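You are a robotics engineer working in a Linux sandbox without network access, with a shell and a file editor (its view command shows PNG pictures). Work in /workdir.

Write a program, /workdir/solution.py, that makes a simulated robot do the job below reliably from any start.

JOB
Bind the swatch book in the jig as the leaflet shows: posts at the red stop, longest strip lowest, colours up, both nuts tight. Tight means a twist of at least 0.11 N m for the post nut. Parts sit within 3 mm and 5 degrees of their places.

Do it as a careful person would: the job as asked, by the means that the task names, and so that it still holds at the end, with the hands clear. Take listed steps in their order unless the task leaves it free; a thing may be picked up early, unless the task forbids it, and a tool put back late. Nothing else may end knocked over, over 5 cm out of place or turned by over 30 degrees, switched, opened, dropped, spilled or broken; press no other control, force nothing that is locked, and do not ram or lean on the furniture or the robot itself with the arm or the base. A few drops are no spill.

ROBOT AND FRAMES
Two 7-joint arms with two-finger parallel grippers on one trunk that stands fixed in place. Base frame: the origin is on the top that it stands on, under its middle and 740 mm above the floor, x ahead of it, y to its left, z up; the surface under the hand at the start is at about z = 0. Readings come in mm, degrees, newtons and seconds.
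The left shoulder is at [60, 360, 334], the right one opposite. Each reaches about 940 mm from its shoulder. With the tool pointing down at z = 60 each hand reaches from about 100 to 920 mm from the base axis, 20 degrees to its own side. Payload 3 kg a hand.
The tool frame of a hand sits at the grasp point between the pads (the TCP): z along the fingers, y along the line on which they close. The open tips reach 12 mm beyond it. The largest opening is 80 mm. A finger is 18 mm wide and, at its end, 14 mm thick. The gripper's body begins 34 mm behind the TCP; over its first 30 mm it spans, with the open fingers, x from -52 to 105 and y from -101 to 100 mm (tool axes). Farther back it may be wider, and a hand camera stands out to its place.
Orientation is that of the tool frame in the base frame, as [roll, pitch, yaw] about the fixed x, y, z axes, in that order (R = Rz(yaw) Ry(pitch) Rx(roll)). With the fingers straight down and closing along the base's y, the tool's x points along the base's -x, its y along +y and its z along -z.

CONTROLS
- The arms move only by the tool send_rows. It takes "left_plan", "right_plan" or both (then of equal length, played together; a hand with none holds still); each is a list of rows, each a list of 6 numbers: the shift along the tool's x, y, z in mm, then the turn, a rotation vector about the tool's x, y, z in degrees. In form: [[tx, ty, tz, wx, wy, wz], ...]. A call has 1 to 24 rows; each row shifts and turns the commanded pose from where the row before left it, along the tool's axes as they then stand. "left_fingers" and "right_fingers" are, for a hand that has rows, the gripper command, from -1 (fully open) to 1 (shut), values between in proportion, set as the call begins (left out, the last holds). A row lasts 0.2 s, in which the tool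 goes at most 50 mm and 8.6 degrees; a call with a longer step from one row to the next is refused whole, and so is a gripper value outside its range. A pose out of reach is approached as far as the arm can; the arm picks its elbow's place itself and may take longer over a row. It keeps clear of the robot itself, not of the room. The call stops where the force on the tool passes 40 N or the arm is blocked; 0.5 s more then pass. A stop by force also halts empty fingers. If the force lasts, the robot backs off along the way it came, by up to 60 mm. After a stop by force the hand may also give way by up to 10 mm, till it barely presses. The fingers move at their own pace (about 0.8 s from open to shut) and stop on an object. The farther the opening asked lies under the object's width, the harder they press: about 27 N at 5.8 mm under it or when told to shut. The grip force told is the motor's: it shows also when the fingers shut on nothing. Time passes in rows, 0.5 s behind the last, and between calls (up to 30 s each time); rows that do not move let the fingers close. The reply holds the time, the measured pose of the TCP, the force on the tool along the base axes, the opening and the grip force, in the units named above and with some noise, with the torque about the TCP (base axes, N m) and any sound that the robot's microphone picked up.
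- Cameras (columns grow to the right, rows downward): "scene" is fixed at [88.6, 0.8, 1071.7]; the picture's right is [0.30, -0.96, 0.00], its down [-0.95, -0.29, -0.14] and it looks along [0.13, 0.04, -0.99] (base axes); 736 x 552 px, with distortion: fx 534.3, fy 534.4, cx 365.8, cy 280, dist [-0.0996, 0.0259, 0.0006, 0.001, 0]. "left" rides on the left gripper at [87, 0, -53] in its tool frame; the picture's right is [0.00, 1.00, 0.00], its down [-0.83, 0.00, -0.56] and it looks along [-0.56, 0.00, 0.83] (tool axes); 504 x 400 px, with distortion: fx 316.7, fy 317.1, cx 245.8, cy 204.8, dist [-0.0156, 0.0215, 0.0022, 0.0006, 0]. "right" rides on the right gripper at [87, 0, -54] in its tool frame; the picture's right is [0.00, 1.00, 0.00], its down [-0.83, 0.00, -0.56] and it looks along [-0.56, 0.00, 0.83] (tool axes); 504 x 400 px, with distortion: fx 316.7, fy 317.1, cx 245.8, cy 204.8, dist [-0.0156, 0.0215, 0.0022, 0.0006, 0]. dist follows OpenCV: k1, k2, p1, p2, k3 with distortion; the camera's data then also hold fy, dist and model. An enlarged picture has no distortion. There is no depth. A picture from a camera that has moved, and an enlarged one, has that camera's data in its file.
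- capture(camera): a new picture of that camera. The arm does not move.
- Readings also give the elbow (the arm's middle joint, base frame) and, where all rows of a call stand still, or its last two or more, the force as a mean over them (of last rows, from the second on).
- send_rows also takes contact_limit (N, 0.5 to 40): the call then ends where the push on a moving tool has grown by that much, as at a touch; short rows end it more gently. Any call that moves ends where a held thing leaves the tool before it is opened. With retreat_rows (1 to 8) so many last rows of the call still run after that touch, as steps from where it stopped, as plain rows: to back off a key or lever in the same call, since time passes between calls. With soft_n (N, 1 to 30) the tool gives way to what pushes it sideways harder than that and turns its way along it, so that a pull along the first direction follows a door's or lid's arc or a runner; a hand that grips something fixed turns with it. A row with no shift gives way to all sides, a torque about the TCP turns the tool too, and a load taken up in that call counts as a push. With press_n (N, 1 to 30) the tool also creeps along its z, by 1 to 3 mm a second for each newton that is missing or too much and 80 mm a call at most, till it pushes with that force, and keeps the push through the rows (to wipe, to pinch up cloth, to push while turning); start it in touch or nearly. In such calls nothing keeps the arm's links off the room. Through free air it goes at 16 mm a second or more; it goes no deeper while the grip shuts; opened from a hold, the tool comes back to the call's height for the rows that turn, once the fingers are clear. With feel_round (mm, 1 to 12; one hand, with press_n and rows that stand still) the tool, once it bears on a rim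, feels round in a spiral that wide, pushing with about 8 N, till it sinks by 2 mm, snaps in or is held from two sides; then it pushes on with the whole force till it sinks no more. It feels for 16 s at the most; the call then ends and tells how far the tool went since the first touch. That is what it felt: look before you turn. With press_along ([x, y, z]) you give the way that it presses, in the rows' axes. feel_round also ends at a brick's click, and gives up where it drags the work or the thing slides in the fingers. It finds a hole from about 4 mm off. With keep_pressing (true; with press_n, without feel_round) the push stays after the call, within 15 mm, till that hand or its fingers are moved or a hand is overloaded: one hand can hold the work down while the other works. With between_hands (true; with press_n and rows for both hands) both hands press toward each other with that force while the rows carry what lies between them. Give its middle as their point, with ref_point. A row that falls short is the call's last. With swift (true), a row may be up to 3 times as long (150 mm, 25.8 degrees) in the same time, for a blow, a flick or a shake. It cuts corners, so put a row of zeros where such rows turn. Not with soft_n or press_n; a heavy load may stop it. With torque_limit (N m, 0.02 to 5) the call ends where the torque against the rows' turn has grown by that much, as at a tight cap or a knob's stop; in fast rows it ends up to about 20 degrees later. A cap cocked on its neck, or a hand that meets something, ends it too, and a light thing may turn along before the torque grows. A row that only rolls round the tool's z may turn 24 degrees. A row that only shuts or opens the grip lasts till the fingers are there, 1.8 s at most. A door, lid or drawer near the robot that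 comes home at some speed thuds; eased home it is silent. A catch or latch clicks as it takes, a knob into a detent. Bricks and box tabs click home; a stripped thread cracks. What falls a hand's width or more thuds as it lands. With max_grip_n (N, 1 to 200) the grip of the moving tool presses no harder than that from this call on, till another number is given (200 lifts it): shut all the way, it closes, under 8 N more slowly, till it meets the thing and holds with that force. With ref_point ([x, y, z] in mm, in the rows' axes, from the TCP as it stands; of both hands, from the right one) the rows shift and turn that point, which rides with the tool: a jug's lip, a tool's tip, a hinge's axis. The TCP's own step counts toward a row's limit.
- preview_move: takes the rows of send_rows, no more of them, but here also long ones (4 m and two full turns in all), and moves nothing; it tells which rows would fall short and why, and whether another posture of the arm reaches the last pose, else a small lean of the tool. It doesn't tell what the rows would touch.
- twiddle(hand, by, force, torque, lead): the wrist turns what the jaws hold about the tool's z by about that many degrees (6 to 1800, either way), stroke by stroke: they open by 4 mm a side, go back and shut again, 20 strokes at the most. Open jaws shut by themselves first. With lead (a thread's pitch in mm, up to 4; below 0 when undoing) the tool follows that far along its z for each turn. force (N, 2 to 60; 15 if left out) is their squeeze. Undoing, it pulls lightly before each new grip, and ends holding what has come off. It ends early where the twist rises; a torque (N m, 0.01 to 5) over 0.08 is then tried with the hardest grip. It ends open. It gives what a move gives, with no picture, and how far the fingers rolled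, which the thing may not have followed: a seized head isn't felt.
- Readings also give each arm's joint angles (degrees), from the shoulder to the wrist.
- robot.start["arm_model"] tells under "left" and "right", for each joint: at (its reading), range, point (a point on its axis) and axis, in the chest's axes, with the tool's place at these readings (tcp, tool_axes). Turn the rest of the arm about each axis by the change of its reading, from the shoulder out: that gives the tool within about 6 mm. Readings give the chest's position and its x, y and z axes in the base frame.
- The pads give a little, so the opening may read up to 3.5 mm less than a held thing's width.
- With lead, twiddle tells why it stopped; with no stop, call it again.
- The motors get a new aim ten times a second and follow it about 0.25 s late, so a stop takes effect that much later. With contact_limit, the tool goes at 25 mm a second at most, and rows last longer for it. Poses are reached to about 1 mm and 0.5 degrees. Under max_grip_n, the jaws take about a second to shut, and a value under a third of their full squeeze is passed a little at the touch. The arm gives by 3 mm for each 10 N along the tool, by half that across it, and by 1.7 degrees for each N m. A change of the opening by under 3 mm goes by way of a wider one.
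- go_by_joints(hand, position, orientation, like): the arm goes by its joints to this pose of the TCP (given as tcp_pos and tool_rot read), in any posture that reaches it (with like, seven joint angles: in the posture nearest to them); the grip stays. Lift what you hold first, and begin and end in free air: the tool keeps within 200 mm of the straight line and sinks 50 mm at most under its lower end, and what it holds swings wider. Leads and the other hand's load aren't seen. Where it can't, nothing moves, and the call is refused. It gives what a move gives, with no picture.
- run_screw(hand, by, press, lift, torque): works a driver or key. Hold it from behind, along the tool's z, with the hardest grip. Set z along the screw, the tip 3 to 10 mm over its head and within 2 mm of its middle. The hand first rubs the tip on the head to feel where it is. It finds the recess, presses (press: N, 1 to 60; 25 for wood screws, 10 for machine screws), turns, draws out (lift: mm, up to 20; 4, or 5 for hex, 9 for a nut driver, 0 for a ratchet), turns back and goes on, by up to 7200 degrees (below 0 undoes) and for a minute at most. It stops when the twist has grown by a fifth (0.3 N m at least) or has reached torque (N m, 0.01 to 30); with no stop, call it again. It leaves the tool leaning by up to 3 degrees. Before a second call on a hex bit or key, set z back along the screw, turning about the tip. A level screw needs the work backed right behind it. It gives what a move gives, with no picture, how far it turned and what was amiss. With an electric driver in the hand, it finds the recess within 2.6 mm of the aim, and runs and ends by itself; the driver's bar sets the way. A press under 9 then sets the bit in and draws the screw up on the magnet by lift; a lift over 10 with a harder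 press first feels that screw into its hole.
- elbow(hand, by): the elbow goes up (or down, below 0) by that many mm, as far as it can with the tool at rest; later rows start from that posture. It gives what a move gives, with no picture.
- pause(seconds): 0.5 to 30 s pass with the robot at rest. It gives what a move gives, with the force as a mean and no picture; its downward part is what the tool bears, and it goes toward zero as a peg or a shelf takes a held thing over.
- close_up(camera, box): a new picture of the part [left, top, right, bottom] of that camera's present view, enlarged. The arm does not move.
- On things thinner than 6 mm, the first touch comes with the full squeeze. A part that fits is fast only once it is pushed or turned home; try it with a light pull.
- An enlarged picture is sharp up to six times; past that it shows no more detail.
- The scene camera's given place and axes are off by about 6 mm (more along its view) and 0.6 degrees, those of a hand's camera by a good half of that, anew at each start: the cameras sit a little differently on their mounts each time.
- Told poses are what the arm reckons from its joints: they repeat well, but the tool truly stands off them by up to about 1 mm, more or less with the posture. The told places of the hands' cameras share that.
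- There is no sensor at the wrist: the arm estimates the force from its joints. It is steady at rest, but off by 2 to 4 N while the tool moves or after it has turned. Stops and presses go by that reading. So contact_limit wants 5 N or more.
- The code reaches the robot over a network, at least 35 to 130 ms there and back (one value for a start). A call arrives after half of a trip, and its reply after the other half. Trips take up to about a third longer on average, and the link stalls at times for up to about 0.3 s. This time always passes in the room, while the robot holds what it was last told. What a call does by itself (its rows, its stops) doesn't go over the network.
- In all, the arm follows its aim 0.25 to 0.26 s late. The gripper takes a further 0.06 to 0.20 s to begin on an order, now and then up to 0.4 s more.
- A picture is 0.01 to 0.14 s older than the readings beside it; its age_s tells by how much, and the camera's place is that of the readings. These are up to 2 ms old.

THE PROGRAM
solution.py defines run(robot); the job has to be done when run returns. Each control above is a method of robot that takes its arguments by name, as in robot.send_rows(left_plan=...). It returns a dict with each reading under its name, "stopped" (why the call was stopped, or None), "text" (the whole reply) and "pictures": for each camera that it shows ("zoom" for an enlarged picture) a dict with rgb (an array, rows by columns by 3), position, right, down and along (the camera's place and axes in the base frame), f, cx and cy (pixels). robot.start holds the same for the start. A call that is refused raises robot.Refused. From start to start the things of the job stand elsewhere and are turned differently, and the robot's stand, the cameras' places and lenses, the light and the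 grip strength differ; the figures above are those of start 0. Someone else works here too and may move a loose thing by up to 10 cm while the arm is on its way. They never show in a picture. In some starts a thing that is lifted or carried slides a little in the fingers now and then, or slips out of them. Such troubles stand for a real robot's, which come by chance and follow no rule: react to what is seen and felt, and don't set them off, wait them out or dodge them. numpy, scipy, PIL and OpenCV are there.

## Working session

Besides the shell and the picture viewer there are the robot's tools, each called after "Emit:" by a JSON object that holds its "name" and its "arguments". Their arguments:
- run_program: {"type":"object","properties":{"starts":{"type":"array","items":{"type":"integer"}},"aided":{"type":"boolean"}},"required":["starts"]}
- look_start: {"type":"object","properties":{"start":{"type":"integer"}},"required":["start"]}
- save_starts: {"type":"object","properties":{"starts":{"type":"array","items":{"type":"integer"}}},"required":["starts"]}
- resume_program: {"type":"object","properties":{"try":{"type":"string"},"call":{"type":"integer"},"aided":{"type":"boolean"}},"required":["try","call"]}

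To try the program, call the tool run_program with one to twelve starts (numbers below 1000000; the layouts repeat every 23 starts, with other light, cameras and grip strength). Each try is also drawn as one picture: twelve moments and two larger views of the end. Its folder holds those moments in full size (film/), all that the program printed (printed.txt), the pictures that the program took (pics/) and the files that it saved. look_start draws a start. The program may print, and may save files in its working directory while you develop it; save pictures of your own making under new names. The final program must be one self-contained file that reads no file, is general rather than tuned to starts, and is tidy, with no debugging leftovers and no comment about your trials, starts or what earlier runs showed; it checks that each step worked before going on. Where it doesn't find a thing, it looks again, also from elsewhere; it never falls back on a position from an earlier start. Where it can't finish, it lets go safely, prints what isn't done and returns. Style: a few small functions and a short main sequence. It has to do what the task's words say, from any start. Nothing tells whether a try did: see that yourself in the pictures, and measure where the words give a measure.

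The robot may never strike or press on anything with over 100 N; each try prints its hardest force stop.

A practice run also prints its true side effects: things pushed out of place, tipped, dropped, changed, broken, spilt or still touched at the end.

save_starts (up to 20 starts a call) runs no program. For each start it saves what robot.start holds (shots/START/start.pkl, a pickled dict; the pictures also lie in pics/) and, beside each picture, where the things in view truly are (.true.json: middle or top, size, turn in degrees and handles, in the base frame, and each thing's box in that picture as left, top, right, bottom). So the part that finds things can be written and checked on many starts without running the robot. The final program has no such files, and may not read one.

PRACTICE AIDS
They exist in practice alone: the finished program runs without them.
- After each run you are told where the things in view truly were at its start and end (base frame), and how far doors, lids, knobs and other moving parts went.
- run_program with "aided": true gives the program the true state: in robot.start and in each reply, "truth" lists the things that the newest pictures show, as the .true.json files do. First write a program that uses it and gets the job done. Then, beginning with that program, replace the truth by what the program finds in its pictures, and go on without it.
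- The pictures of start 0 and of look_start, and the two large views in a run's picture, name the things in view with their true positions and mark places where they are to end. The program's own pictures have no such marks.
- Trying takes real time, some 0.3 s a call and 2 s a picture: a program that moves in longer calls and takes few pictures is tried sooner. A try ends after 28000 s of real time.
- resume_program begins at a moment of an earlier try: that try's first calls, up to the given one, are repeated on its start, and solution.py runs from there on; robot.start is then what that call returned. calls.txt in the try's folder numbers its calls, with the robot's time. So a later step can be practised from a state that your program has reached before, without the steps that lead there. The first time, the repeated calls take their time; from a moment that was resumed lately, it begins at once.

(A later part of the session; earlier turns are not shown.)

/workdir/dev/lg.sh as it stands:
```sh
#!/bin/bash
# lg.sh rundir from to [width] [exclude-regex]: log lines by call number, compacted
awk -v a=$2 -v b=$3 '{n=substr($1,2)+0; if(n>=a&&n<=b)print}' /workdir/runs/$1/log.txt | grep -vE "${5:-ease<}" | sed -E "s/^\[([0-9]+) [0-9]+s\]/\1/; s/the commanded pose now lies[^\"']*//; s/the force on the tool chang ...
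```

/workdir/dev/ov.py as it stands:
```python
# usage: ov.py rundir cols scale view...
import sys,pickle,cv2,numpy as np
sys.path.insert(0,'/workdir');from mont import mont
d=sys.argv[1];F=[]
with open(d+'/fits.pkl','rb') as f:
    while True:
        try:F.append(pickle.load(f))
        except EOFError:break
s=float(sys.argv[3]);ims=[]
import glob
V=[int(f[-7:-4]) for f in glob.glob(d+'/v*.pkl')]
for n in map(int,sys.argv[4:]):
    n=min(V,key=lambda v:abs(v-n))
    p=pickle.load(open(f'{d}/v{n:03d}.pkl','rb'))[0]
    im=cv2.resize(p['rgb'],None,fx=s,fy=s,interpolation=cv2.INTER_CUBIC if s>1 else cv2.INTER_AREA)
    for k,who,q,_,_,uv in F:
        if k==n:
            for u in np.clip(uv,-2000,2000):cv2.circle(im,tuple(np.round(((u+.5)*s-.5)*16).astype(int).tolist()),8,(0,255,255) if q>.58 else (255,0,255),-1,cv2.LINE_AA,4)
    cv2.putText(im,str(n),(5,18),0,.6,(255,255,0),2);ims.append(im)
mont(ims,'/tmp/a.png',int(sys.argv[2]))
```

```bash
cd /workdir; n=$(grep "===== first nut" runs/054_start67/log.txt | sed -E 's/^\[([0-9]+).*/\1/'); echo $n; dev/lg.sh 054_start67 $n $((n+135)) 200 "ease<|find_part|swing<|lift<|FIT sight|turn_tight<" | head -150
```

```text
340
340 >> bind front cover -> None
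340 ===== first nut
340 >> choose first nut -> (6.6 left1 (11.7 60 0 -2 23.4 0))
341 glide<travel l [361.5 239.2 89.8] [179.7 0.0 -119.9] w 80.0 q [-24 27 56 142 134 -31 -49] 
342 FIT fit_part view 342 [361.3 238.96 0.16 0. 0.02] q 0.82 moved [-0.03 -0.09 0.12 -0. 0.02 0. ]
342 >> choose first nut -> (6.0 left1 (11.7 60 0 -2 23.4 0))
343 pick<fetch l [361.4 239.2 42.4] [-179.9 -0.4 -119.9] w 35.9 q [-12 30 45 143 124 -25 -39] 
344 FIT fit_part view 344 [360.95 238.85 0.35 -0. 0. ] q 0.87 moved [-0.36 -0.11 0.19 -0. 0. -0. ]
349 pick<fetch l [361.0 237.6 14.4] [-180.0 -0.1 -119.7] w 35.9 q [-3 32 37 143 118 -21 -31] {cl8} 
350 fingers<pick l [361.0 237.6 14.4] [-179.9 -0.1 -119.7] w 22.8 q [-3 32 37 143 118 -21 -30] 
351 pick<fetch l [360.5 237.8 44.3] [-179.9 0.1 -119.8] w 22.8 q [-12 30 45 143 124 -25 -37] 
352 FIT fit_part view 352 [361.05 238.81 30.11 -0.1 0.19] q 0.82 moved [0.57 -0.29 -0.14 -0. 0. -0. ]
352 >> pick left1 first nut -> [-1.12 0.05 14.19 60.3 179.86]
353 glide<travel l [315.2 406.0 89.4] [-180.0 -0.4 -35.0] w 0.0 q [-48 13 45 152 154 -21 -14] ['stopped in row 19 (left hand): the held thing left the tool; the commanded pose is now the measured one'
353 >> look_at_book left1 first nut -> None
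355 FIT fit_part view 355 [364.8 386.49 -0.28 0. 0.01] q 0.58 moved [2.3 -1.01 -0.28 0. 0.01 0. ]
356 glide<change_posture l [222.7 551.7 125.6] [-180.0 0.1 -118.6] w 79.4 q [-126 18 88 155 142 -30 -123] 
359 glide<travel l [360.2 639.8 439.7] [179.8 -26.9 -179.7] w 79.4 q [-38 -13 3 116 -15 100 -35] 
361 glide<travel l [360.3 330.2 440.2] [-179.8 -27.2 -179.9] w 79.4 q [-26 -31 24 128 9 108 -7] 
363 glide<travel l [240.4 672.3 300.3] [179.9 0.2 -120.1] w 79.4 q [-57 -32 -3 154 -2 57 1] 
364 glide<travel r [359.1 20.7 439.3] [179.9 -27.2 -179.7] w 80.0 q [33 -2 11 104 19 98 42] 
365 glide<travel r [359.4 20.2 439.4] [179.8 -27.1 -179.8] w 80.0 q [33 -2 11 104 19 98 42] 
367 glide<travel r [360.0 -290.6 441.0] [180.0 -26.9 -179.9] w 80.0 q [21 -28 -9 128 2 106 14] 
368 FIT fit_part view 360 [360.29 388.33 0.04 0. 0. ] q 0.65 moved [0.29 -1.67 0.04 0. 0. 0. ]
368 FIT fit_part view 362 [443.42 135.08 -0.04 -0. 0.01] q 0.95 moved [-1.58 2.58 -0.04 -0. -0. -0. ]
368 FIT fit_part view 362 [350.9 391.85 11.59 -20.02 90.01] q 0.75 moved [-11.6 1.85 11.59 15.71 89.01 -15.71]
368 FIT fit_part view 366 [451.11 133.63 -0.08 -0. 0.01] q 0.87 moved [-1.39 -1.37 -0.08 0.01 -0.01 -0. ]
368 FIT fit_part view 366 [367.11 380.88 -0.02 -0. 0. ] q 0.70 moved [-7.89 -1.62 -0.02 -0. 0. -0. ]
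368 FIT fit_part view 366 [567.14 -312.42 11.58 -115.43 90. ] q 0.53 moved [2.14 7.58 11.58 87.55 55.32 -87.56]
368 FIT fit_part view 368 [450.23 131.46 -0.08 -0. 0.01] q 0.98 moved [-2.27 -3.54 -0.08 0. -0.01 -0. ]
368 FIT fit_part view 368 [557.68 -472.64 0.07 -0. 0.01] q 0.63 moved [5.18 -2.64 0.07 0. 0. -0. ]
368 FIT fit_part view 368 [553.42 -336.47 11.57 66.27 89.99] q 0.65 moved [-4.08 -8.97 11.57 -51.5 78.9 51.51]
368 >> choose first nut -> (79.3 left0 (11.7 180 0 -5 23.4 12))
369 glide<travel r [238.2 -671.4 301.2] [-180.0 0.0 119.9] w 80.0 q [-19 -41 -39 153 -28 63 22] 
370 glide<change_posture l [287.6 628.5 135.0] [-179.8 0.2 -117.2] w 79.4 q [-52 -9 3 165 1 24 12] 
373 glide<travel l [365.6 385.4 90.6] [179.9 -0.1 -20.1] w 79.4 q [-36 18 38 142 154 -25 5] 
374 FIT fit_part view 374 [350.49 389.22 11.3 -3.79 90.01] q 0.55 moved [-14.51 1.72 11.3 2.98 89.97 -2.98]
375 glide<change_posture l [222.4 551.8 125.5] [179.8 0.1 -118.7] w 79.4 q [-125 15 85 154 146 -28 -128] 
378 glide<travel l [329.4 760.8 380.8] [-179.8 -41.9 180.0] w 79.4 q [-44 5 0 106 -28 100 -41] 
380 glide<travel l [328.3 459.9 379.7] [179.9 -41.8 179.9] w 79.4 q [-31 -22 16 133 -7 108 -18] 
382 glide<travel l [330.1 159.8 380.2] [179.9 -41.8 179.9] w 79.4 q [-16 -19 37 127 23 109 15] 
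384 glide<travel l [238.1 671.2 299.6] [179.8 -0.2 -119.9] w 79.4 q [-57 -32 -3 155 -2 57 1] 
385 glide<travel r [331.0 -139.7 378.2] [-179.9 -41.9 179.8] w 80.0 q [29 -13 -1 126 18 104 26] 
387 glide<travel r [330.6 -440.6 380.2] [-179.9 -41.9 179.7] w 80.0 q [15 -23 -22 133 -11 111 -3] 
388 FIT fit_part view 381 [350.89 391.98 11.59 -21.76 90. ] q 0.78 moved [-11.61 1.98 11.59 17.07 88.82 -17.07]
388 FIT fit_part view 381 [444.55 135.02 -0.08 -0. 0.01] q 0.97 moved [-0.45 2.52 -0.08 -0.01 -0. -0. ]
388 FIT fit_part view 383 [445.21 134.59 -0.03 -0. 0.01] q 0.73 moved [-2.29 2.09 -0.03 -0.01 0. -0. ]
388 FIT fit_part view 383 [372.04 387.09 11.59 177.8 90. ] q 0.73 moved [12.04 -0.41 11.59 -126.17 2.42 126.17]
388 FIT fit_part view 383 [423.74 -118.63 11.53 172.32 90. ] q 0.59 moved [6.24 3.87 11.53 -123.31 8.27 123.3 ]
388 FIT fit_part view 383 [215.46 -100.16 11.54 -85.7 90. ] q 0.52 moved [2.96 19.84 11.54 66.11 71.26 -66.11]
388 FIT fit_part view 383 [386.81 -118.87 11.61 8.28 90. ] q 0.54 moved [-8.19 -1.37 11.61 -6.5 89.83 6.5 ]
388 FIT fit_part view 383 [371.79 -99.76 11.71 -87.89 90. ] q 0.52 moved [-0.71 2.74 11.71 67.73 70.26 -67.73]
388 FIT fit_part view 386 [450.12 132.11 -0.06 -0. 0.01] q 0.96 moved [2.62 -7.89 -0.06 0. 0.01 -0. ]
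388 FIT fit_part view 386 [297.1 -121.73 23.19 -0. 180. ] q 0.52 moved [-0.4 -4.23 23.19 -0. -180. 0. ]
388 FIT fit_part view 388 [194.04 -605.7 11.58 1.69 90. ] q 0.73 moved [-15.96 1.8 11.58 -1.33 90. 1.33]
388 >> choose first nut -> (91.5 left0 (11.7 180 0 -5 23.4 12))
389 glide<travel r [240.3 -672.1 301.1] [-179.9 -0.1 120.6] w 80.0 q [-18 -40 -40 153 -28 63 22] 
390 glide<change_posture l [285.5 629.0 135.4] [-179.9 -0.3 -117.0] w 79.4 q [-52 -9 2 165 1 24 12] 
393 glide<travel l [365.8 385.0 90.6] [179.9 -0.3 -22.0] w 79.4 q [-36 18 38 142 153 -25 3] 
395 glide<change_posture l [221.9 551.7 125.8] [-179.9 0.1 -118.8] w 79.4 q [-126 16 86 154 146 -29 -128] 
398 glide<travel l [239.7 670.9 300.2] [179.9 0.2 -119.8] w 79.4 q [-55 -32 -5 155 -3 57 3] 
399 glide<travel r [431.5 -420.9 329.3] [-179.9 -22.3 179.4] w 80.0 q [18 -17 -24 133 -8 85 -1] 
401 glide<travel r [429.2 -180.2 330.4] [179.9 -21.8 180.0] w 80.0 q [29 -11 -7 129 7 82 21] 
403 glide<travel r [428.9 59.8 329.6] [-179.9 -21.8 -179.6] w 80.0 q [39 12 5 102 14 82 40] 
405 glide<travel r [253.3 -642.8 301.9] [-179.7 -1.0 122.8] w 80.0 q [-14 -44 -39 155 -28 66 26] 
406 glide<travel r [237.0 -671.7 300.6] [-180.0 -0.1 119.8] w 80.0 q [-15 -43 -43 153 -30 65 25] 
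407 glide<travel l [429.6 300.1 330.9] [179.9 -21.9 180.0] w 79.4 q [-18 -18 24 134 8 85 1] 
409 glide<travel l [430.0 540.0 329.3] [-179.8 -22.0 179.9] w 79.4 q [-30 -11 7 129 -7 82 -21] 
411 glide<travel l [430.4 780.3 329.4] [180.0 -22.2 179.9] w 79.4 q [-43 12 0 102 -15 83 -39] 
412 FIT fit_part view 400 [231.14 -128.3 11.6 0.15 90.01] q 0.61 moved [-11.36 1.7 11.6 -0.12 90.01 0.12]
412 FIT fit_part view 400 [551.81 -498.14 11.56 -83.94 90. ] q 0.67 moved [1.81 14.36 11.56 64.8 72.04 -64.8 ]
412 FIT fit_part view 400 [443.03 -108.4 11.65 2.13 90. ] q 0.52 moved [-16.97 -0.9 11.65 -1.67 89.98 1.67]
412 FIT fit_part view 402 [449.18 132.3 -0.12 0. 0.01] q 0.97 moved [-0.82 -5.2 -0.12 0.01 -0. 0. ]
412 FIT fit_part view 402 [551.92 -517.2 11.56 84.56 90. ] q 0.74 moved [1.92 -9.7 11.56 -65.26 71.77 65.26]
412 FIT fit_part view 404 [451.67 135.54 23.11 -0. 179.98] q 0.97 moved [1.67 3.04 23.11 0. 179.98 0.02]
412 FIT fit_part view 404 [368.79 373.39 11.64 24.37 90. ] q 0.59 moved [-6.21 -1.61 11.64 -19.11 88.52 19.11]
412 FIT fit_part view 408 [444.75 135.27 -0.03 0. 0.01] q 0.82 moved [-0.25 2.77 -0.03 -0. 0.01 0. ]
412 FIT fit_part view 408 [350.71 390.15 11.59 -6.62 90. ] q 0.60 moved [-9.29 0.15 11.59 5.2 89.89 -5.2 ]
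412 FIT fit_part view 410 [350.98 393.37 11.6 -27.49 90.01] q 0.70 moved [-9.02 3.37 11.6 21.56 88.12 -21.55]
412 >> choose first nut -> (129.4 left0 (11.7 180 0 -5 23.4 12))
413 glide<change_posture l [286.9 629.1 135.3] [179.9 0.1 -117.2] w 79.4 q [-47 -9 -3 165 -2 24 14] 
416 glide<travel l [365.7 386.8 90.2] [180.0 0.0 -27.3] w 79.4 q [-36 19 39 142 152 -25 -1] 
417 FIT fit_part view 417 [364.29 374.36 11.75 87.92 90. ] q 0.52 moved [-0.71 -13.14 11.75 -67.75 70.25 67.75]
417 FIT fit_part view 417 [370.26 385.99 8.73 -0. 0. ] q 0.52 moved [0.26 0.99 -0.27 -0. 0. -0. ]
418 glide<change_posture l [222.5 551.0 125.6] [-179.8 0.1 -118.7] w 79.4 q [-125 15 86 154 147 -28 -129] 
421 glide<travel l [360.1 640.3 440.8] [179.9 -27.2 180.0] w 79.4 q [-38 -13 3 115 -15 100 -35] 
423 glide<travel l [360.2 330.1 439.8] [-179.8 -27.0 179.9] w 79.4 q [-26 -31 24 128 9 108 -8] 
425 glide<travel l [240.0 671.9 300.3] [-179.9 0.0 -119.9] w 79.4 q [-58 -32 -2 154 -1 57 1] 
426 glide<travel r [347.7 -47.8 424.6] [-179.9 -24.3 174.1] w 80.0 q [35 -14 3 119 17 93 42] 
427 glide<travel r [360.2 20.7 437.6] [-179.9 -27.1 -180.0] w 80.0 q [38 -2 6 104 18 98 43] 
429 glide<travel r [359.6 -289.9 440.9] [-179.9 -27.0 -180.0] w 80.0 q [26 -28 -13 128 1 106 16] 
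430 FIT fit_part view 422 [368.01 401.41 11.57 -122.98 90. ] q 0.82 moved [5.51 11.41 11.57 92.78 50.39 -92.78]
430 FIT fit_part view 424 [444.19 134.93 -0.04 -0. 0.01] q 0.95 moved [-0.81 2.43 -0.04 -0.01 0. -0. ]
430 FIT fit_part view 424 [351.38 391.63 11.6 -21.82 90.01] q 0.68 moved [-11.12 4.13 11.6 17.12 88.82 -17.12]
430 FIT fit_part view 428 [366.95 381.52 -0.01 -0. 0. ] q 0.62 moved [-5.55 -0.98 -0.01 -0. -0. -0. ]
430 FIT fit_part view 428 [448.83 133.11 -0.01 -0. 0. ] q 0.78 moved [-1.17 0.61 -0.01 -0. -0. -0. ]
430 FIT fit_part view 428 [561.31 -334.25 11.56 87.53 90. ] q 0.60 moved [-3.69 -14.25 11.56 -67.46 70.44 67.46]
430 FIT fit_part view 430 [450.14 131.9 -0.06 -0. 0.01] q 0.93 moved [0.14 -3.1 -0.06 0. -0.01 -0. ]
430 FIT fit_part view 430 [555.24 -512.82 11.61 81.68 90. ] q 0.66 moved [2.74 -10.32 11.61 -63.12 73.01 63.12]
430 FIT fit_part view 430 [209.02 -612.45 0.04 -0. 0. ] q 0.52 moved [-0.98 -4.95 0.04 0. -0. -0. ]
430 FIT fit_part view 430 [553.89 -336.91 11.57 66.56 89.99] q 0.63 moved [-3.61 -9.41 11.57 -51.72 78.8 51.73]
430 >> choose first nut -> (91.6 left0 (11.7 180 0 -5 23.4 12))
431 glide<travel r [239.9 -671.4 299.1] [179.9 -0.2 119.7] w 80.0 q [-15 -42 -43 153 -30 64 25] 
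432 glide<change_posture l [286.3 629.4 135.1] [179.9 0.3 -117.2] w 79.4 q [-53 -9 3 165 1 24 12] 
435 glide<travel l [359.5 388.1 89.4] [179.8 0.2 -122.9] w 79.4 q [-53 24 59 147 134 -29 -77] 
437 FIT fit_part view 437 [360.08 388.94 -0.03 0. 0.01] q 0.53 moved [-1.61 -2.74 0. 0.01 0.01 0. ]
437 >> choose first nut -> (16.3 left1 (11.7 120 0 -2 23.4 0))
438 glide<travel l [360.5 388.6 89.8] [179.8 -0.2 -60.0] w 79.4 q [-35 18 36 143 155 -25 -38] 
439 FIT fit_part view 439 [373.06 383.2 11.63 153.49 90. ] q 0.62 moved [12.97 -5.73 11.66 -112.54 26.51 112.53]
439 >> choose first nut -> (91.5 left1 (11.7 180 0 -5 23.4 12))
440 glide<travel l [358.6 390.5 89.7] [179.8 -0.2 166.0] w 79.4 q [-58 26 64 148 128 -31 -142] 
441 glide<travel l [358.5 390.3 89.7] [179.8 -0.1 153.7] w 79.4 q [-59 27 65 148 127 -31 -154] 
444 FIT fit_part view 444 [357.52 378.7 11.64 60.03 90. ] q 0.52 moved [-5.16 -9.68 11.61 -46.75 80.91 46.75]
445 glide<change_posture l [221.8 550.9 125.0] [-179.7 0.2 -118.7] w 79.4 q [-114 7 69 152 164 -26 -150] 
449 glide<change_posture l [286.4 629.1 134.4] [-179.7 0.1 126.9] w 79.4 q [-35 -9 -16 165 -6 24 -99] 
452 glide<travel l [364.7 391.4 90.1] [-180.0 0.3 60.1] w 79.4 q [34 21 -49 144 -143 -27 13] 
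453 FIT fit_part view 453 [365.38 390.07 0.07 -0. 0.01] q 0.55 moved [2.07 1.32 0.03 -0.01 -0.01 -0. ]
453 >> choose first nut -> (15.1 left-1 (11.7 210 0 -2 23.4 0))
454 glide<travel l [366.1 391.0 89.4] [-179.6 -0.1 30.0] w 79.4 q [29 20 -42 142 -150 -26 -9] 
455 FIT fit_part view 455 [374.44 386.79 11.74 175.34 90. ] q 0.58 moved [9.06 -3.28 11.67 -124.89 5.09 124.9 ]
455 >> choose first nut -> (90.8 left-1 (11.7 180 0 -5 23.4 12))
456 glide<change_posture l [219.5 553.4 125.1] [-180.0 0.3 128.6] w 79.4 q [24 15 -85 154 -146 -29 37] 
459 glide<change_posture l [285.8 629.1 134.6] [179.7 0.1 -116.9] w 79.4 q [-61 -9 12 165 4 24 11] 
462 glide<travel l [357.9 387.4 90.6] [-179.7 0.0 175.2] w 79.4 q [-60 27 66 148 127 -31 -132] 
466 glide<change_posture l [222.4 551.3 125.7] [-179.9 -0.1 -118.6] w 79.4 q [-112 7 67 152 165 -26 -150] 
470 glide<travel l [329.6 760.7 380.7] [-180.0 -42.0 180.0] w 79.4 q [-44 5 0 107 -28 100 -41] 
472 glide<travel l [330.0 459.7 379.6] [-180.0 -42.0 180.0] w 79.4 q [-31 -21 16 133 -7 108 -18] 
474 glide<travel l [329.8 159.8 380.2] [-180.0 -42.0 180.0] w 79.4 q [-17 -19 38 127 23 110 15] 
```

```bash
cd /workdir && python dev/ov.py runs/054_start67 3 0.8 355 374 394 417 439 453; cp /tmp/a.png /tmp/b.png; grep -E ">> (pick|look_at|screw|tip|set_down|slide|turn)|passed its limit|held thing" runs/054_start67/log.txt | awk '{n=substr($1,2)+0; if(n>340)print}' | sed -E 's/ +/ /g' | cut -c1-200;  n=$(grep "===== first nut" runs/054_start101/log.txt | sed -E 's/^\[([0-9]+).*/\1/'); echo $n; grep -E ">> |=====|passed its limit|held thing" runs/054_start101/log.txt | awk -v a=$n '{n=substr($1,2)+0; if(n>=a)print}' | sed -E 's/ +/ /g' | cut -c1-150 | head -70
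```

```text
[352 563s] >> pick left1 first nut -> [ -1.12 0.05 14.19 60.3 179.86]
[353 568s] glide<travel<look_at_book l [315.2, 406.0, 89.4] [-180.0, -0.4, -35.0] F [0.2, -2.6, 0.2] w 0.0 q [-48, 13, 45, 152, 154, -21, -14] ['stopped in row 19 (left hand): the held thing left the 
[353 568s] >> look_at_book left1 first nut -> None
[604 1186s] >> pick left1 first nut -> None
[650 1314s] >> slide first nut -> None
[664 1338s] >> pick left0 first nut -> [ 0.34 0.04 14.48 59.9 179.9 ]
[671 1354s] glide<travel<look_at_book l [296.3, 253.4, 111.9] [179.7, -0.3, -137.7] F [-0.6, 0.3, -1.4] w 0.0 q [-28, 12, 60, 151, 156, -25, -85] ['heard: thud', 'stopped in row 17 (left hand): the he
[671 1354s] >> look_at_book left1 first nut -> None
[683 1393s] slide<make_room r [341.5, 188.6, 12.5] [-179.9, 0.0, 145.6] F [-0.4, 0.1, 0.3] w 16.1 q [58, 42, 5, 110, -6, 29, 101] {'press_n': 7} ['stops so far: 1, the hardest at 40 N', 'stopped in ro
[684 1394s] >> slide first nut -> None
[722 1502s] slide<make_room r [311.6, 193.8, 24.6] [179.9, -0.1, 178.7] F [0.2, -0.5, -1.6] w 15.9 q [72, 39, -6, 112, 8, 29, 61] {'press_n': 7} ['stops so far: 2, the hardest at 40 N', 'stopped in ro
[723 1504s] >> slide first nut -> None
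[747 1565s] >> slide first nut -> None
504
[504 870s] >> bind front cover -> None
[504 870s] ===== first nut
[504 870s] >> choose first nut -> (17.9 left0 (11.7 30 0 -2 23.4 0))
[510 881s] >> choose first nut -> (19.3 left0 (11.7 30 0 -2 23.4 0))
[520 891s] >> pick left0 first nut -> [ -0.67 -0.08 14.5 29.9 179.69]
[527 907s] glide<travel<look_at_book l [299.4, 260.5, 105.0] [179.6, -0.3, -94.1] F [4.5, 1.8, -2.3] w 0.0 q [-22, 11, 51, 151, 158, -24, -46] ['heard
[527 907s] >> look_at_book left1 first nut -> None
[529 909s] >> choose first nut -> (10.5 left1 (11.7 120 0 -2 23.4 0))
[531 917s] >> choose first nut -> (10.2 left1 (11.7 120 0 -2 23.4 0))
[541 927s] >> pick left1 first nut -> [ 0.63 0.02 13.85 119.9 179.51]
[543 931s] >> look_at_book left1 first nut -> [ 0.47 0.07 14.02 119.9 179.51]
[610 1419s] >> turn_tight left1 first nut -> 2192.0
[610 1419s] >> screw_on left1 first nut -> True
[614 1423s] >> bind first nut -> None
[614 1423s] ===== second nut
[614 1423s] >> choose second nut -> (9.8 left1 (11.7 210 0 -2 23.4 0))
[620 1443s] >> choose second nut -> (9.0 left0 (11.7 210 0 -2 23.4 0))
[630 1453s] >> pick left0 second nut -> [ -0.56 0.1 13.05 -149.9 179.63]
[638 1466s] >> look_at_book left-1 second nut -> [ -0.52 -0.05 13.1 -149.9 179.63]
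[642 1470s] >> screw_on left-1 second nut -> False
[642 1470s] >> free_spot left-1 second nut -> [300. 460. 0. -0. 0.]
[646 1478s] >> set_down left-1 second nut -> None
[648 1479s] >> choose second nut -> (13.7 left-1 (11.7 210 0 -2 23.4 0))
[650 1481s] >> choose second nut -> (13.7 left-1 (11.7 210 0 -2 23.4 0))
[660 1491s] >> pick left-1 second nut -> [ -0.07 -0.04 13.78 -149.9 179.77]
[662 1494s] >> look_at_book left-1 second nut -> [ -0.2 -0.08 13.92 -149.9 179.77]
[677 1507s] >> screw_on left-1 second nut -> False
[677 1507s] >> free_spot left-1 second nut -> [300. 460. 0. -0. 0.]
[681 1514s] >> set_down left-1 second nut -> None
[683 1516s] >> choose second nut -> (14.1 left-1 (11.7 210 0 -2 23.4 0))
[685 1518s] >> choose second nut -> (14.1 left-1 (11.7 210 0 -2 23.4 0))
[695 1528s] >> pick left-1 second nut -> [ 0.09 0.15 14.48 -150.2 179.78]
[696 1531s] glide<travel<look_at_book l [261.5, 320.5, 88.7] [-179.8, -0.1, 30.2] F [0.2, 1.2, 0.2] w 0.0 q [73, 10, -73, 162, -147, -17, -1] ['stops 
[696 1531s] >> look_at_book left-1 second nut -> None
[716 1572s] >> choose second nut -> (inf None None)
[722 1593s] >> choose second nut -> (1184.5 left1 (11.7 180 0 -5 23.4 12))
[722 1593s] >> clearing second nut -> (113.0 second nut [ -0.2 -40. 0. -0. 0. ])
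[726 1606s] >> slide second nut -> None
[726 1606s] >> make_room second nut -> True
[726 1606s] >> choose second nut -> (100.1 left1 (11.7 180 0 -5 23.4 12))
[731 1615s] >> choose second nut -> (103.4 left1 (11.7 180 0 -5 23.4 12))
[741 1626s] >> pick left1 second nut -> [-16.43 0.02 5.42 179.49 89.8 ]
[741 1626s] >> tipping left1 second nut -> [380. 360. 39. -80. 110.]
[752 1653s] >> tip_over left0 second nut -> None
[754 1655s] >> choose second nut -> (9.8 left0 (11.7 270 0 -2 23.4 0))
[756 1657s] >> choose second nut -> (9.7 left0 (11.7 270 0 -2 23.4 0))
[766 1667s] >> pick left0 second nut -> [ -0.23 0.16 13.59 -89.9 179.58]
[771 1676s] swing<change_posture<travel<look_at_book l [271.6, 13.7, 130.7] [160.6, -3.8, 30.1] F [0.6, -1.8, 2.6] w 0.0 q [47, 2, 0, 159, -68, -1, -3
[773 1680s] >> look_at_book left-1 second nut -> None
[789 1714s] >> choose second nut -> (17.0 left0 (11.7 30 0 -2 23.4 0))
[793 1730s] >> choose second nut -> (62.1 left0 (11.7 330 0 -2 23.4 0))
[800 1742s] >> choose second nut -> (61.7 left0 (11.7 330 0 -2 23.4 0))
[810 1752s] >> pick left0 second nut -> [ 0.46 0.17 -8.28 -29.5 0.11]
[810 1752s] >> tipping left0 second nut -> [ 200. -100. 39. 6.92 110. ]
[814 1765s] >> tip_over left0 second nut -> None
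[816 1767s] >> choose second nut -> (72.5 left0 (11.7 180 -20 -5 23.4 0))
[818 1777s] >> choose second nut -> (68.8 left0 (11.7 180 -20 -5 23.4 0))
[826 1784s] >> pick left0 second nut -> None
[826 1784s] >> choose second nut -> (85.1 right0 (11.7 180 0 -5 23.4 12))
[843 1820s] >> choose second nut -> (67.5 right1 (11.7 180 -20 -5 23.4 0))
[849 1835s] >> choose second nut -> (78.4 right0 (11.7 180 -20 -5 23.4 0))
[863 1864s] >> choose second nut -> (112.0 left0 (11.7 180 0 -5 23.4 12))
[881 1898s] >> choose second nut -> (109.7 left0 (11.7 180 0 -5 23.4 12))
[889 1906s] >> pick left0 second nut -> None
[889 1906s] >> choose second nut -> (145.3 right0 (11.7 180 -20 -5 23.4 0))
[896 1926s] >> choose second nut -> (144.2 right0 (11.7 180 -20 -5 23.4 0))
[904 1939s] >> choose second nut -> (142.8 right0 (11.7 180 -20 -5 23.4 0))
[920 1964s] >> choose second nut -> (190.2 left0 (11.7 180 -20 -5 23.4 0))
[942 2001s] >> choose second nut -> (187.2 left0 (11.7 180 -20 -5 23.4 0))
[950 2008s] >> pick left0 second nut -> None
```

View /tmp/b.png

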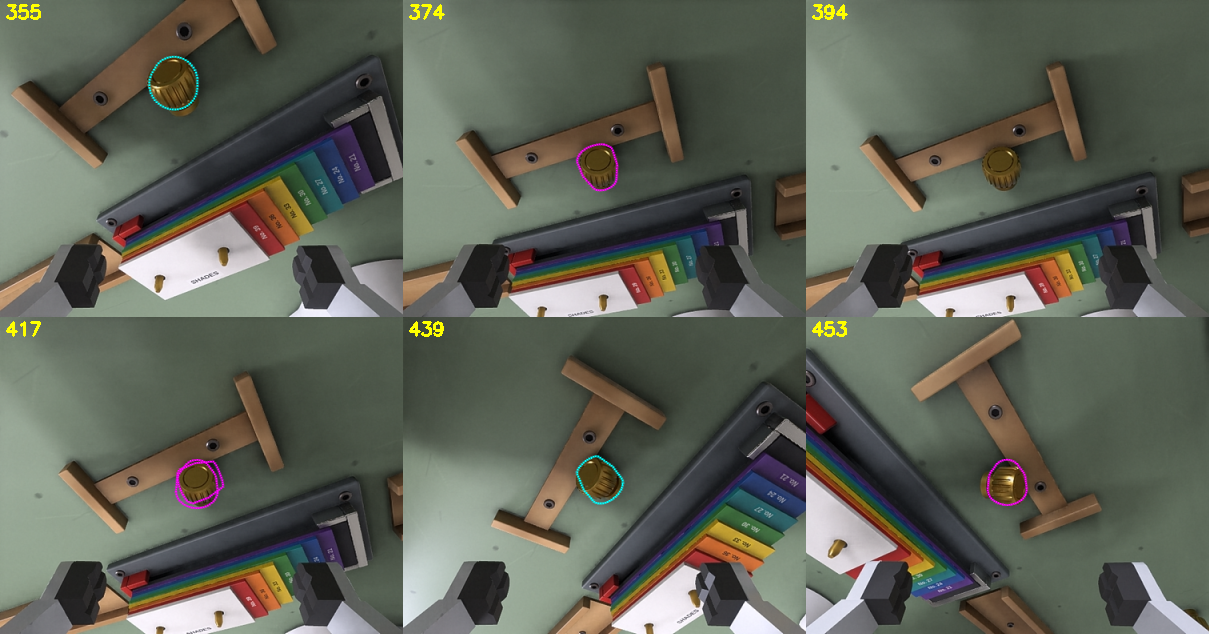

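```bash
cd /workdir && for d in runs/022_* runs/033_* runs/035_* runs/044_* runs/049_* runs/054_*; do echo $d $(grep -cE ">> pick \S+ \w+ nut -> \[" $d/log.txt) $(grep -cE ">> look_at_book \S+ \w+ nut -> None" $d/log.txt) $(grep -c "held thing left" $d/log.txt); done | sed 's/runs.//' | paste - - - - ; dev/lg.sh 054_start101 520 529 330 "ease<|FIT"; dev/lg.sh 054_start101 636 646 260 "xxx"; dev/lg.sh 054_start101 661 677 230 "ease<"; dev/lg.sh 054_start101 693 698 400 "xxx";  dev/lg.sh 054_start101 767 773 300 "xxx"
```

```text
022_start12 0 0 0	022_start13 2 0 0	022_start14 2 0 1	022_start15 0 0 1
022_start16 0 0 1	022_start17 2 0 1	033_start18 2 0 0	033_start19 2 0 0
033_start35 2 0 0	033_start38 1 0 0	033_start39 2 0 0	033_start40 2 0 2
035_start20 2 0 1	035_start21 0 0 3	035_start22 2 0 1	035_start32 0 0 0
035_start42 2 0 0	035_start61 2 0 0	044_start25 2 0 0	044_start26 2 0 0
044_start27 2 0 0	044_start31 2 0 1	044_start33 2 0 0	044_start34 2 0 0
044_start46 2 0 0	044_start55 17 0 0	049_start28 0 0 0	049_start30 0 0 0
049_start37 2 0 0	049_start44 0 0 0	049_start47 2 0 0	049_start52 2 0 1
049_start58 0 0 1	049_start78 0 0 0	054_start101 15 3 4	054_start36 2 0 0
054_start41 2 0 0	054_start43 2 0 1	054_start45 4 1 3	054_start62 2 0 0
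054_start63 2 0 2	054_start67 2 2 2		
520 >> pick left0 first nut -> [-0.67 -0.08 14.5 29.9 179.69]
521 glide<change_posture l [286.2 90.7 134.0] [179.8 0.1 143.3] w 22.7 q [41 -9 10 165 3 24 11] 
522 swing<change_posture l [314.5 69.2 132.2] [-172.4 8.0 141.6] w 22.7 q [29 -4 24 163 32 14 -17] 
523 swing<change_posture l [341.7 79.2 126.5] [-172.5 16.2 142.0] w 22.7 q [33 0 22 161 60 3 -44] 
524 swing<change_posture l [342.6 114.8 117.2] [-177.6 18.7 142.4] w 22.7 q [5 4 52 159 90 -7 -73] 
525 swing<change_posture l [300.8 153.3 111.7] [177.7 12.7 142.6] w 22.7 q [-13 10 71 156 119 -18 -102] 
526 swing<change_posture l [220.0 166.5 125.5] [179.9 0.1 141.2] w 22.7 q [-25 15 85 154 147 -28 -128] 
527 glide<travel l [299.4 260.5 105.0] [179.6 -0.3 -94.1] w 0.0 q [-22 11 51 151 158 -24 -46] ['heard: thud' 'stopped in row 24 (left hand): the held thing left the tool; the commanded pose is now the measured one'] STOP
527 >> look_at_book left1 first nut -> None
528 lift<deliver l [299.4 260.5 105.0] [179.6 -0.3 -94.1] w 79.9 q [-22 11 51 151 158 -24 -46] 
529 >> choose first nut -> (10.5 left1 (11.7 120 0 -2 23.4 0))
636 swing<change_posture l [222.5 168.8 125.1] [179.8 -0.1 28.5] w 23.0 q [125 14 -85 154 -148 -28 40] 
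637 glide<travel l [260.1 320.8 90.5] [179.8 0.0 30.4] w 23.0 q [74 9 -74 162 -150 -17 1] 
638 FIT fit_part view 638 [259.65 320.55 77.4 0.3 0.22] q 0.83 moved [-0.04 0.15 -0.05 0. 0. -0. ]
638 FIT note_book view 638 [220.49 350.76 19. 90.02 0. ] q 0.83 moved [0.55 -0.48 -0. 0. 0. -0.01]
638 FIT note_book view 638 [220.47 350.76 18.98 90.02 0. ] q 0.83 moved [0.01 0.02 -0.02 0. 0. 0. ]
638 >> look_at_book left-1 second nut -> [-0.52 -0.05 13.1 -149.9 179.63]
639 ease<screw_on l [221.5 369.9 70.3] [179.9 -0.4 30.3] w 23.0 q [45 5 -63 170 -149 -9 -19] 
640 ease<screw_on l [221.1 371.8 70.1] [179.7 0.1 29.8] w 23.0 q [41 5 -62 170 -147 -9 -23] 
641 ease<screw_on l [220.5 371.3 69.9] [179.5 -0.4 30.1] w 23.0 q [42 5 -62 170 -148 -8 -21] 
642 ease<screw_on l [220.5 371.4 69.9] [179.5 -0.4 30.2] w 23.0 q [42 5 -62 170 -148 -8 -21] [ "stopped in row 1 (left hand): the arm was blocked (arm near the robot's body); the commanded pose is now the measured one"] STOP
642 >> screw_on left-1 second nut -> False
642 >> free_spot left-1 second nut -> [300. 460. 0. -0. 0.]
643 glide<travel l [300.4 460.6 21.2] [179.5 -0.4 30.2] w 23.0 q [-20 21 -18 156 -120 -8 -67] [] 
644 set_down<deliver l [300.7 460.2 14.2] [179.5 -0.4 30.2] w 23.0 q [-26 22 -12 155 -121 -6 -66] {cl8} [] 
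645 fingers<let_go l [300.6 460.1 13.9] [179.5 -0.4 30.2] w 45.9 q [-26 22 -12 155 -121 -6 -66] [] 
646 lift<let_go l [300.2 459.8 90.0] [179.5 -0.4 30.2] w 45.9 q [27 16 -61 154 -139 -23 -41] [] 
646 >> set_down left-1 second nut -> None
661 glide<travel l [261.4 320.0 89.7] [179.8 0.0 30.1] w 22.7 q [76 10 -77 163 -144 -18 -5] [] 
662 FIT fit_part view 662 [261.22 319.93 75.78 -0. 0.1 ] q 0.82 moved [-0.13 -0.02 -0.14 -0. 0. -0. ]
662 FIT note_book view 662 [220.61 350.67 19. 90.02 0. ] q 0.80 moved [-0.09 -0.14 -0. 0. 0. -0. ]
662 FIT note_book view 662 [220.59 350.65 18.97 90.02 0. ] q 0.83 moved [-0.01 0.02 -0.02 0. 0. 0. ]
662 >> look_at_book left-1 second nut -> [-0.2 -0.08 13.92 -149.9 179.77]
667 screw_on<deliver l [222.0 375.5 67.4] [-179.9 -0.5 26.9] w 22.7 q [38 6 -59 170 -146 -8 -28] {cl5.5} [ "stopped in row 5 (left hand): LIMIT; "] STOP
668 FIT fit_part view 668 [222.07 375.38 53.5 -3.2 0.51] q 0.82 moved [0.19 -0.16 0.02 0. 0. 0. ]
669 screw_on<deliver l [221.8 376.5 67.2] [-179.8 -0.4 27.1] w 22.7 q [38 6 -60 170 -146 -8 -28] [ "stopped in row 1 (left hand): the arm was blocked (arm near the robot's body); the commanded pose is now the measured one"] STOP
674 screw_on<deliver l [221.6 373.2 69.4] [179.8 -0.5 30.1] w 22.7 q [42 5 -62 170 -147 -8 -23] {cl5.5} [ "stopped in row 2 (left hand): the arm was blocked (arm near the robot's body); the commanded pose is now the measured one"]
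675 FIT fit_part view 675 [221.71 373.15 55.56 0. 0.39] q 0.82 moved [0. 0.13 0.06 -0. 0.01 0. ]
676 screw_on<deliver l [221.6 373.2 69.4] [179.8 -0.5 30.1] w 22.7 q [42 5 -62 170 -147 -8 -23] ["SHORT: row 1 (row 1: the arm would meet the robot's body; short by 8.0 mm and 0.0 degrees)" ] 
677 >> screw_on left-1 second nut -> False
677 >> free_spot left-1 second nut -> [300. 460. 0. -0. 0.]
693 fingers<pick l [299.1 459.0 14.9] [-179.8 -0.1 29.8] w 22.7 q [-21 22 -16 156 -121 -7 -65] [] 
694 pick<fetch l [299.1 459.6 45.3] [179.9 -0.2 29.9] w 22.7 q [3 20 -39 156 -125 -15 -58] [] 
695 FIT fit_part view 695 [299.31 459.52 30.82 0.1 0.31] q 0.85 moved [-0.07 -0.34 0.03 0. 0. -0. ]
695 >> pick left-1 second nut -> [0.09 0.15 14.48 -150.2 179.78]
696 glide<travel l [261.5 320.5 88.7] [-179.8 -0.1 30.2] w 0.0 q [73 10 -73 162 -147 -17 -1] [ 'stopped in row 10 (left hand): the held thing left the tool; the commanded pose is now the measured one'] STOP
696 >> look_at_book left-1 second nut -> None
697 lift<deliver l [261.4 320.2 89.9] [-179.9 -0.1 30.1] w 78.0 q [74 10 -74 162 -148 -18 0] [] 
698 FIT fit_part view 698 [310.57 396.78 11.57 -172.12 90. ] q 0.58 moved [15.57 1.78 11.57 123.2 8.48 -123.19]
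698 FIT fit_part view 698 [294.42 390.92 31.17 5.61 90.02] q 0.51 moved [-10.58 -1.58 11.17 -4.41 89.95 4.41]
767 glide<change_posture l [286.8 90.8 135.6] [180.0 0.4 27.0] w 23.2 q [19 -11 34 164 15 25 -114] [] 
768 swing<change_posture l [304.9 56.7 144.1] [173.2 -6.1 29.5] w 23.2 q [36 -7 15 163 -11 16 -89] [] 
769 swing<change_posture l [298.9 25.5 141.4] [165.3 -7.2 30.9] w 23.2 q [50 -2 0 161 -38 7 -64] [] 
770 swing<change_posture l [272.4 13.1 130.6] [160.6 -3.8 30.1] w 0.0 q [47 2 0 159 -68 -1 -36] ['heard: thud' ] 
771 swing<change_posture l [271.6 13.7 130.7] [160.6 -3.8 30.1] w 0.0 q [47 2 0 159 -68 -1 -36] [ 'stopped (left hand): the held thing left the tool; the commanded pose is now the measured one'] STOP
772 swing<change_posture l [214.8 89.1 109.6] [168.8 3.8 27.0] w 0.0 q [105 10 -63 155 -124 -19 18] [] 
773 swing<change_posture l [222.2 168.7 125.6] [-180.0 0.2 28.5] w 0.0 q [124 15 -85 154 -148 -28 39] [] 
773 >> look_at_book left-1 second nut -> None
```

```bash
cd /workdir && grep -n "part.length / 2, yaw, 0" dev/src_044/e_plan.py; grep -E ">> (pick|look_at|tip|set_down|slide|screw|turn)|passed its limit" runs/054_start101/log.txt | awk '{n=substr($1,2)+0; if(n>=810)print}' | sed -E 's/ +/ /g' | cut -c1-130; dev/lg.sh 054_start101 814 828 200 "ease<|swing<"; grep -E "fingers<pick" runs/054_start101/log.txt | awk '{n=substr($1,2)+0; if(n>=810)print}' | sed -E 's/ +/ /g' | cut -c1-130; n=$(grep "===== first nut" runs/054_start45/log.txt | sed -E 's/^\[([0-9]+).*/\1/'); grep -E ">> |=====|held thing" runs/054_start45/log.txt | awk -v a=$n '{n=substr($1,2)+0; if(n>=a)print}' | sed -E 's/ +/ /g' | cut -c1-130 | head -24
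```

```text
[810 1752s] >> pick left0 second nut -> [ 0.46 0.17 -8.28 -29.5 0.11]
[810 1752s] >> tipping left0 second nut -> [ 200. -100. 39. 6.92 110. ]
[814 1765s] >> tip_over left0 second nut -> None
[826 1784s] >> pick left0 second nut -> None
[889 1906s] >> pick left0 second nut -> None
[950 2008s] >> pick left0 second nut -> None
[989 2065s] >> pick right1 second nut -> None
[1006 2096s] >> pick left0 second nut -> [16.59 0.06 6.14 -1.43 89.78]
[1006 2096s] >> tipping left0 second nut -> [ 200. -100. 39. 6.92 110. ]
[1011 2114s] >> tip_over left0 second nut -> None
[1025 2133s] >> pick left0 second nut -> [ -16.64 -0.34 4.49 -178.87 89.99]
[1025 2133s] >> tipping left0 second nut -> [ 200. -100. 39. 6.92 110. ]
[1029 2145s] >> tip_over left0 second nut -> None
[1043 2160s] >> pick left0 second nut -> [ 0.21 0.04 13.63 30.1 179.68]
[1052 2177s] >> look_at_book left-1 second nut -> [ 0.51 -0.05 13.49 30.1 179.68]
[1081 2202s] >> screw_on left-1 second nut -> False
[1085 2209s] >> set_down left-1 second nut -> None
[1099 2222s] >> pick left-1 second nut -> [ 0.87 -0. 14.26 -149.8 179.91]
[1101 2225s] >> look_at_book left-1 second nut -> [ 0.59 -0.08 14.5 -149.8 179.9 ]
[1102 2227s] >> screw_on left-1 second nut -> False
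[1106 2235s] >> set_down left-1 second nut -> None
[1120 2249s] >> pick left-1 second nut -> [ -0.22 0.07 13.17 -150. 179.89]
[1122 2252s] >> look_at_book left-1 second nut -> [ -0.07 -0.03 13.2 -150. 179.89]
[1126 2256s] >> screw_on left-1 second nut -> False
[1130 2263s] >> set_down left-1 second nut -> None
[1144 2277s] >> pick left-1 second nut -> [ -0.2 0. 14.41 -150. 179.41]
[1146 2280s] >> look_at_book left-1 second nut -> [ -0.19 -0.11 14.51 -150. 179.41]
[1147 2282s] >> screw_on left-1 second nut -> False
[1155 2293s] >> set_down left-1 second nut -> None
[1169 2306s] >> pick left-1 second nut -> [ 0.24 0.06 13.67 -149.6 179.59]
[1171 2309s] >> look_at_book left-1 second nut -> [ 0.28 -0.02 13.75 -149.6 179.59]
[1206 2341s] >> screw_on left-1 second nut -> False
[1207 2344s] glide<travel<set_down l [301.0, 460.4, 49.4] [179.9, -0.2, 30.1] F [0.1, 1.1, 2.4] w 22.7 q [2, 19, -36, 154, -133, -
[1208 2346s] glide<travel<set_down l [300.0, 459.0, 50.1] [-179.7, 0.3, 30.6] F [0.4, 1.1, 2.0] w 22.7 q [5, 20, -39, 154, -133, -
[1211 2350s] >> set_down left-1 second nut -> None
814 tip_over<deliver l [200.7 -99.8 109.7] [179.9 0.1 -172.7] w 49.4 q [82 13 -8 141 4 26 78] [] 
814 >> tip_over left0 second nut -> None
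815 lift<deliver l [200.6 -99.8 109.6] [179.9 0.1 -172.7] w 79.4 q [82 13 -8 141 4 26 78] [] 
816 FIT fit_part view 816 [217.82 -110.03 11.65 -169.85 90. ] q 0.73 moved [12.82 2.47 11.65 121.97 10.83 -121.97]
816 FIT fit_part view 816 [347.62 -148.05 11.69 -84.99 89.99] q 0.52 moved [0.12 9.45 11.69 65.57 71.57 -65.58]
816 FIT fit_part view 816 [212.83 -109.65 19.8 -168.21 90.02] q 0.70 moved [12.83 2.85 10.8 121.08 12.51 -121.05]
816 FIT fit_part view 816 [320.66 -145.75 20.72 -86.54 89.99] q 0.59 moved [5.66 9.25 11.72 66.72 70.88 -66.73]
816 FIT fit_part view 816 [338.79 -155.63 9.12 -0. 0. ] q 0.51 moved [1.29 -0.63 0.12 0. -0. -0. ]
816 >> choose second nut -> (72.5 left0 (11.7 180 -20 -5 23.4 0))
817 glide<travel l [196.3 -114.5 89.5] [-179.6 19.9 -169.7] w 79.4 q [103 19 -26 138 -27 26 114] [] 
818 FIT fit_part view 818 [217.68 -109.63 11.95 -168.55 90. ] q 0.87 moved [11.28 2.44 11.9 121.26 12.16 -121.25]
818 >> choose second nut -> (68.8 left0 (11.7 180 -20 -5 23.4 0))
819 pick<fetch l [187.2 -115.0 42.8] [179.7 20.1 -168.9] w 35.1 q [109 28 -29 136 -19 21 112] [] 
820 FIT fit_part view 820 [218.89 -109.89 11.84 -170.07 90.02] q 0.77 moved [12.58 2.05 11.48 122.1 10.61 -122.07]
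825 pick<fetch l [191.4 -114.6 32.5] [-179.7 20.2 -169.9] w 35.1 q [116 32 -35 137 -8 17 103] {cl8} [ "stopped in row 4 (left hand): LIMIT; "] STOP
826 pick<fetch l [186.8 -115.7 42.7] [179.8 19.7 -168.8] w 35.1 q [116 31 -35 137 -7 20 103] [] 
826 >> pick left0 second nut -> None
826 >> choose second nut -> (85.1 right0 (11.7 180 0 -5 23.4 12))
827 glide<travel l [194.4 -3.2 119.6] [179.6 17.2 -161.7] w 35.1 q [162 4 -89 156 -30 28 118] ['SHORT: row 7 (row 7: joint 1 7 at its end (1 is at the shoulder); short by 31.0 mm and 2.0 degrees)' ] 
828 lift<glide l [194.3 -3.4 119.7] [179.6 17.3 -161.7] w 35.1 q [162 4 -89 156 -30 28 118] [] 
[1004 2095s] fingers<pick l [201.8, -113.3, 18.2] [-179.9, 0.2, 10.8] F [0.8, -2.2, -0.1] w 22.7 q [58, 29, 12, 135, -20, 17, -82]
[1023 2132s] fingers<pick l [218.3, -98.6, 16.9] [-180.0, 0.0, -175.5] F [-0.2, 0.6, -1.0] w 22.7 q [79, 28, -6, 137, 11, 15, 68] 
[1041 2158s] fingers<pick l [202.4, -100.0, 14.1] [179.9, 0.3, -149.9] F [0.5, -1.6, -0.3] w 23.2 q [84, 29, -8, 138, 15, 15, 92] 
[1097 2221s] fingers<pick l [299.5, 460.4, 14.6] [180.0, -0.1, 30.2] F [1.3, 0.7, 1.0] w 23.2 q [-22, 22, -16, 155, -121, -7, -65]
[1118 2248s] fingers<pick l [299.9, 460.3, 13.6] [179.9, 0.0, 30.0] F [-1.5, -0.8, -0.7] w 23.0 q [-22, 22, -16, 154, -124, -7, -6
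[1142 2276s] fingers<pick l [300.1, 460.5, 15.0] [179.5, 0.3, 30.0] F [-1.3, -0.4, 0.1] w 23.0 q [-22, 22, -16, 156, -118, -7, -70
[1167 2305s] fingers<pick l [300.2, 459.5, 14.3] [179.9, -0.4, 30.4] F [0.8, -0.1, -1.1] w 23.0 q [-23, 22, -14, 154, -128, -7, -5
[355 561s] >> bind front cover -> None
[355 561s] ===== first nut
[355 561s] >> choose first nut -> (6.8 left1 (11.7 0 0 -2 23.4 0))
[357 565s] >> choose first nut -> (11.7 left1 (11.7 0 0 -2 23.4 0))
[362 576s] >> choose first nut -> (5.7 left0 (11.7 0 0 -2 23.4 0))
[372 587s] >> pick left0 first nut -> [ -0.01 0.06 14.38 -0.1 179.8 ]
[381 604s] >> look_at_book left1 first nut -> [ -0.2 0.03 14.61 -0.1 179.8 ]
[436 882s] >> turn_tight left1 first nut -> 2162.0
[436 882s] >> screw_on left1 first nut -> True
[440 886s] >> bind first nut -> None
[440 886s] ===== second nut
[440 886s] >> choose second nut -> (13.0 left1 (11.7 180 0 -2 23.4 0))
[446 903s] >> choose second nut -> (12.2 left0 (11.7 180 0 -2 23.4 0))
[456 913s] >> pick left0 second nut -> [ 0.06 -0.08 13.91 -179.8 179.85]
[460 922s] swing<change_posture<travel<look_at_book l [344.9, 78.8, 127.4] [-172.9, 16.2, 141.4] F [-2.1, -0.6, 2.2] w 0.0 q [41, 
[462 926s] >> look_at_book left1 second nut -> None
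[464 928s] >> choose second nut -> (64.6 left1 (11.7 180 -20 -5 23.4 0))
[466 935s] >> choose second nut -> (63.9 left1 (11.7 180 -20 -5 23.4 0))
[476 945s] >> pick left1 second nut -> [-21.07 1.41 13.08 176.84 110.12]
[476 945s] >> tipping left1 second nut -> [260. -40. 39. 16.55 110. ]
[487 970s] >> tip_over left0 second nut -> None
[489 972s] >> choose second nut -> (12.5 left0 (11.7 300 0 -2 23.4 0))
[491 976s] >> choose second nut -> (11.8 left0 (11.7 300 0 -2 23.4 0))
[501 986s] >> pick left0 second nut -> [ -0.45 0.11 14. -60.2 179.7 ]
```

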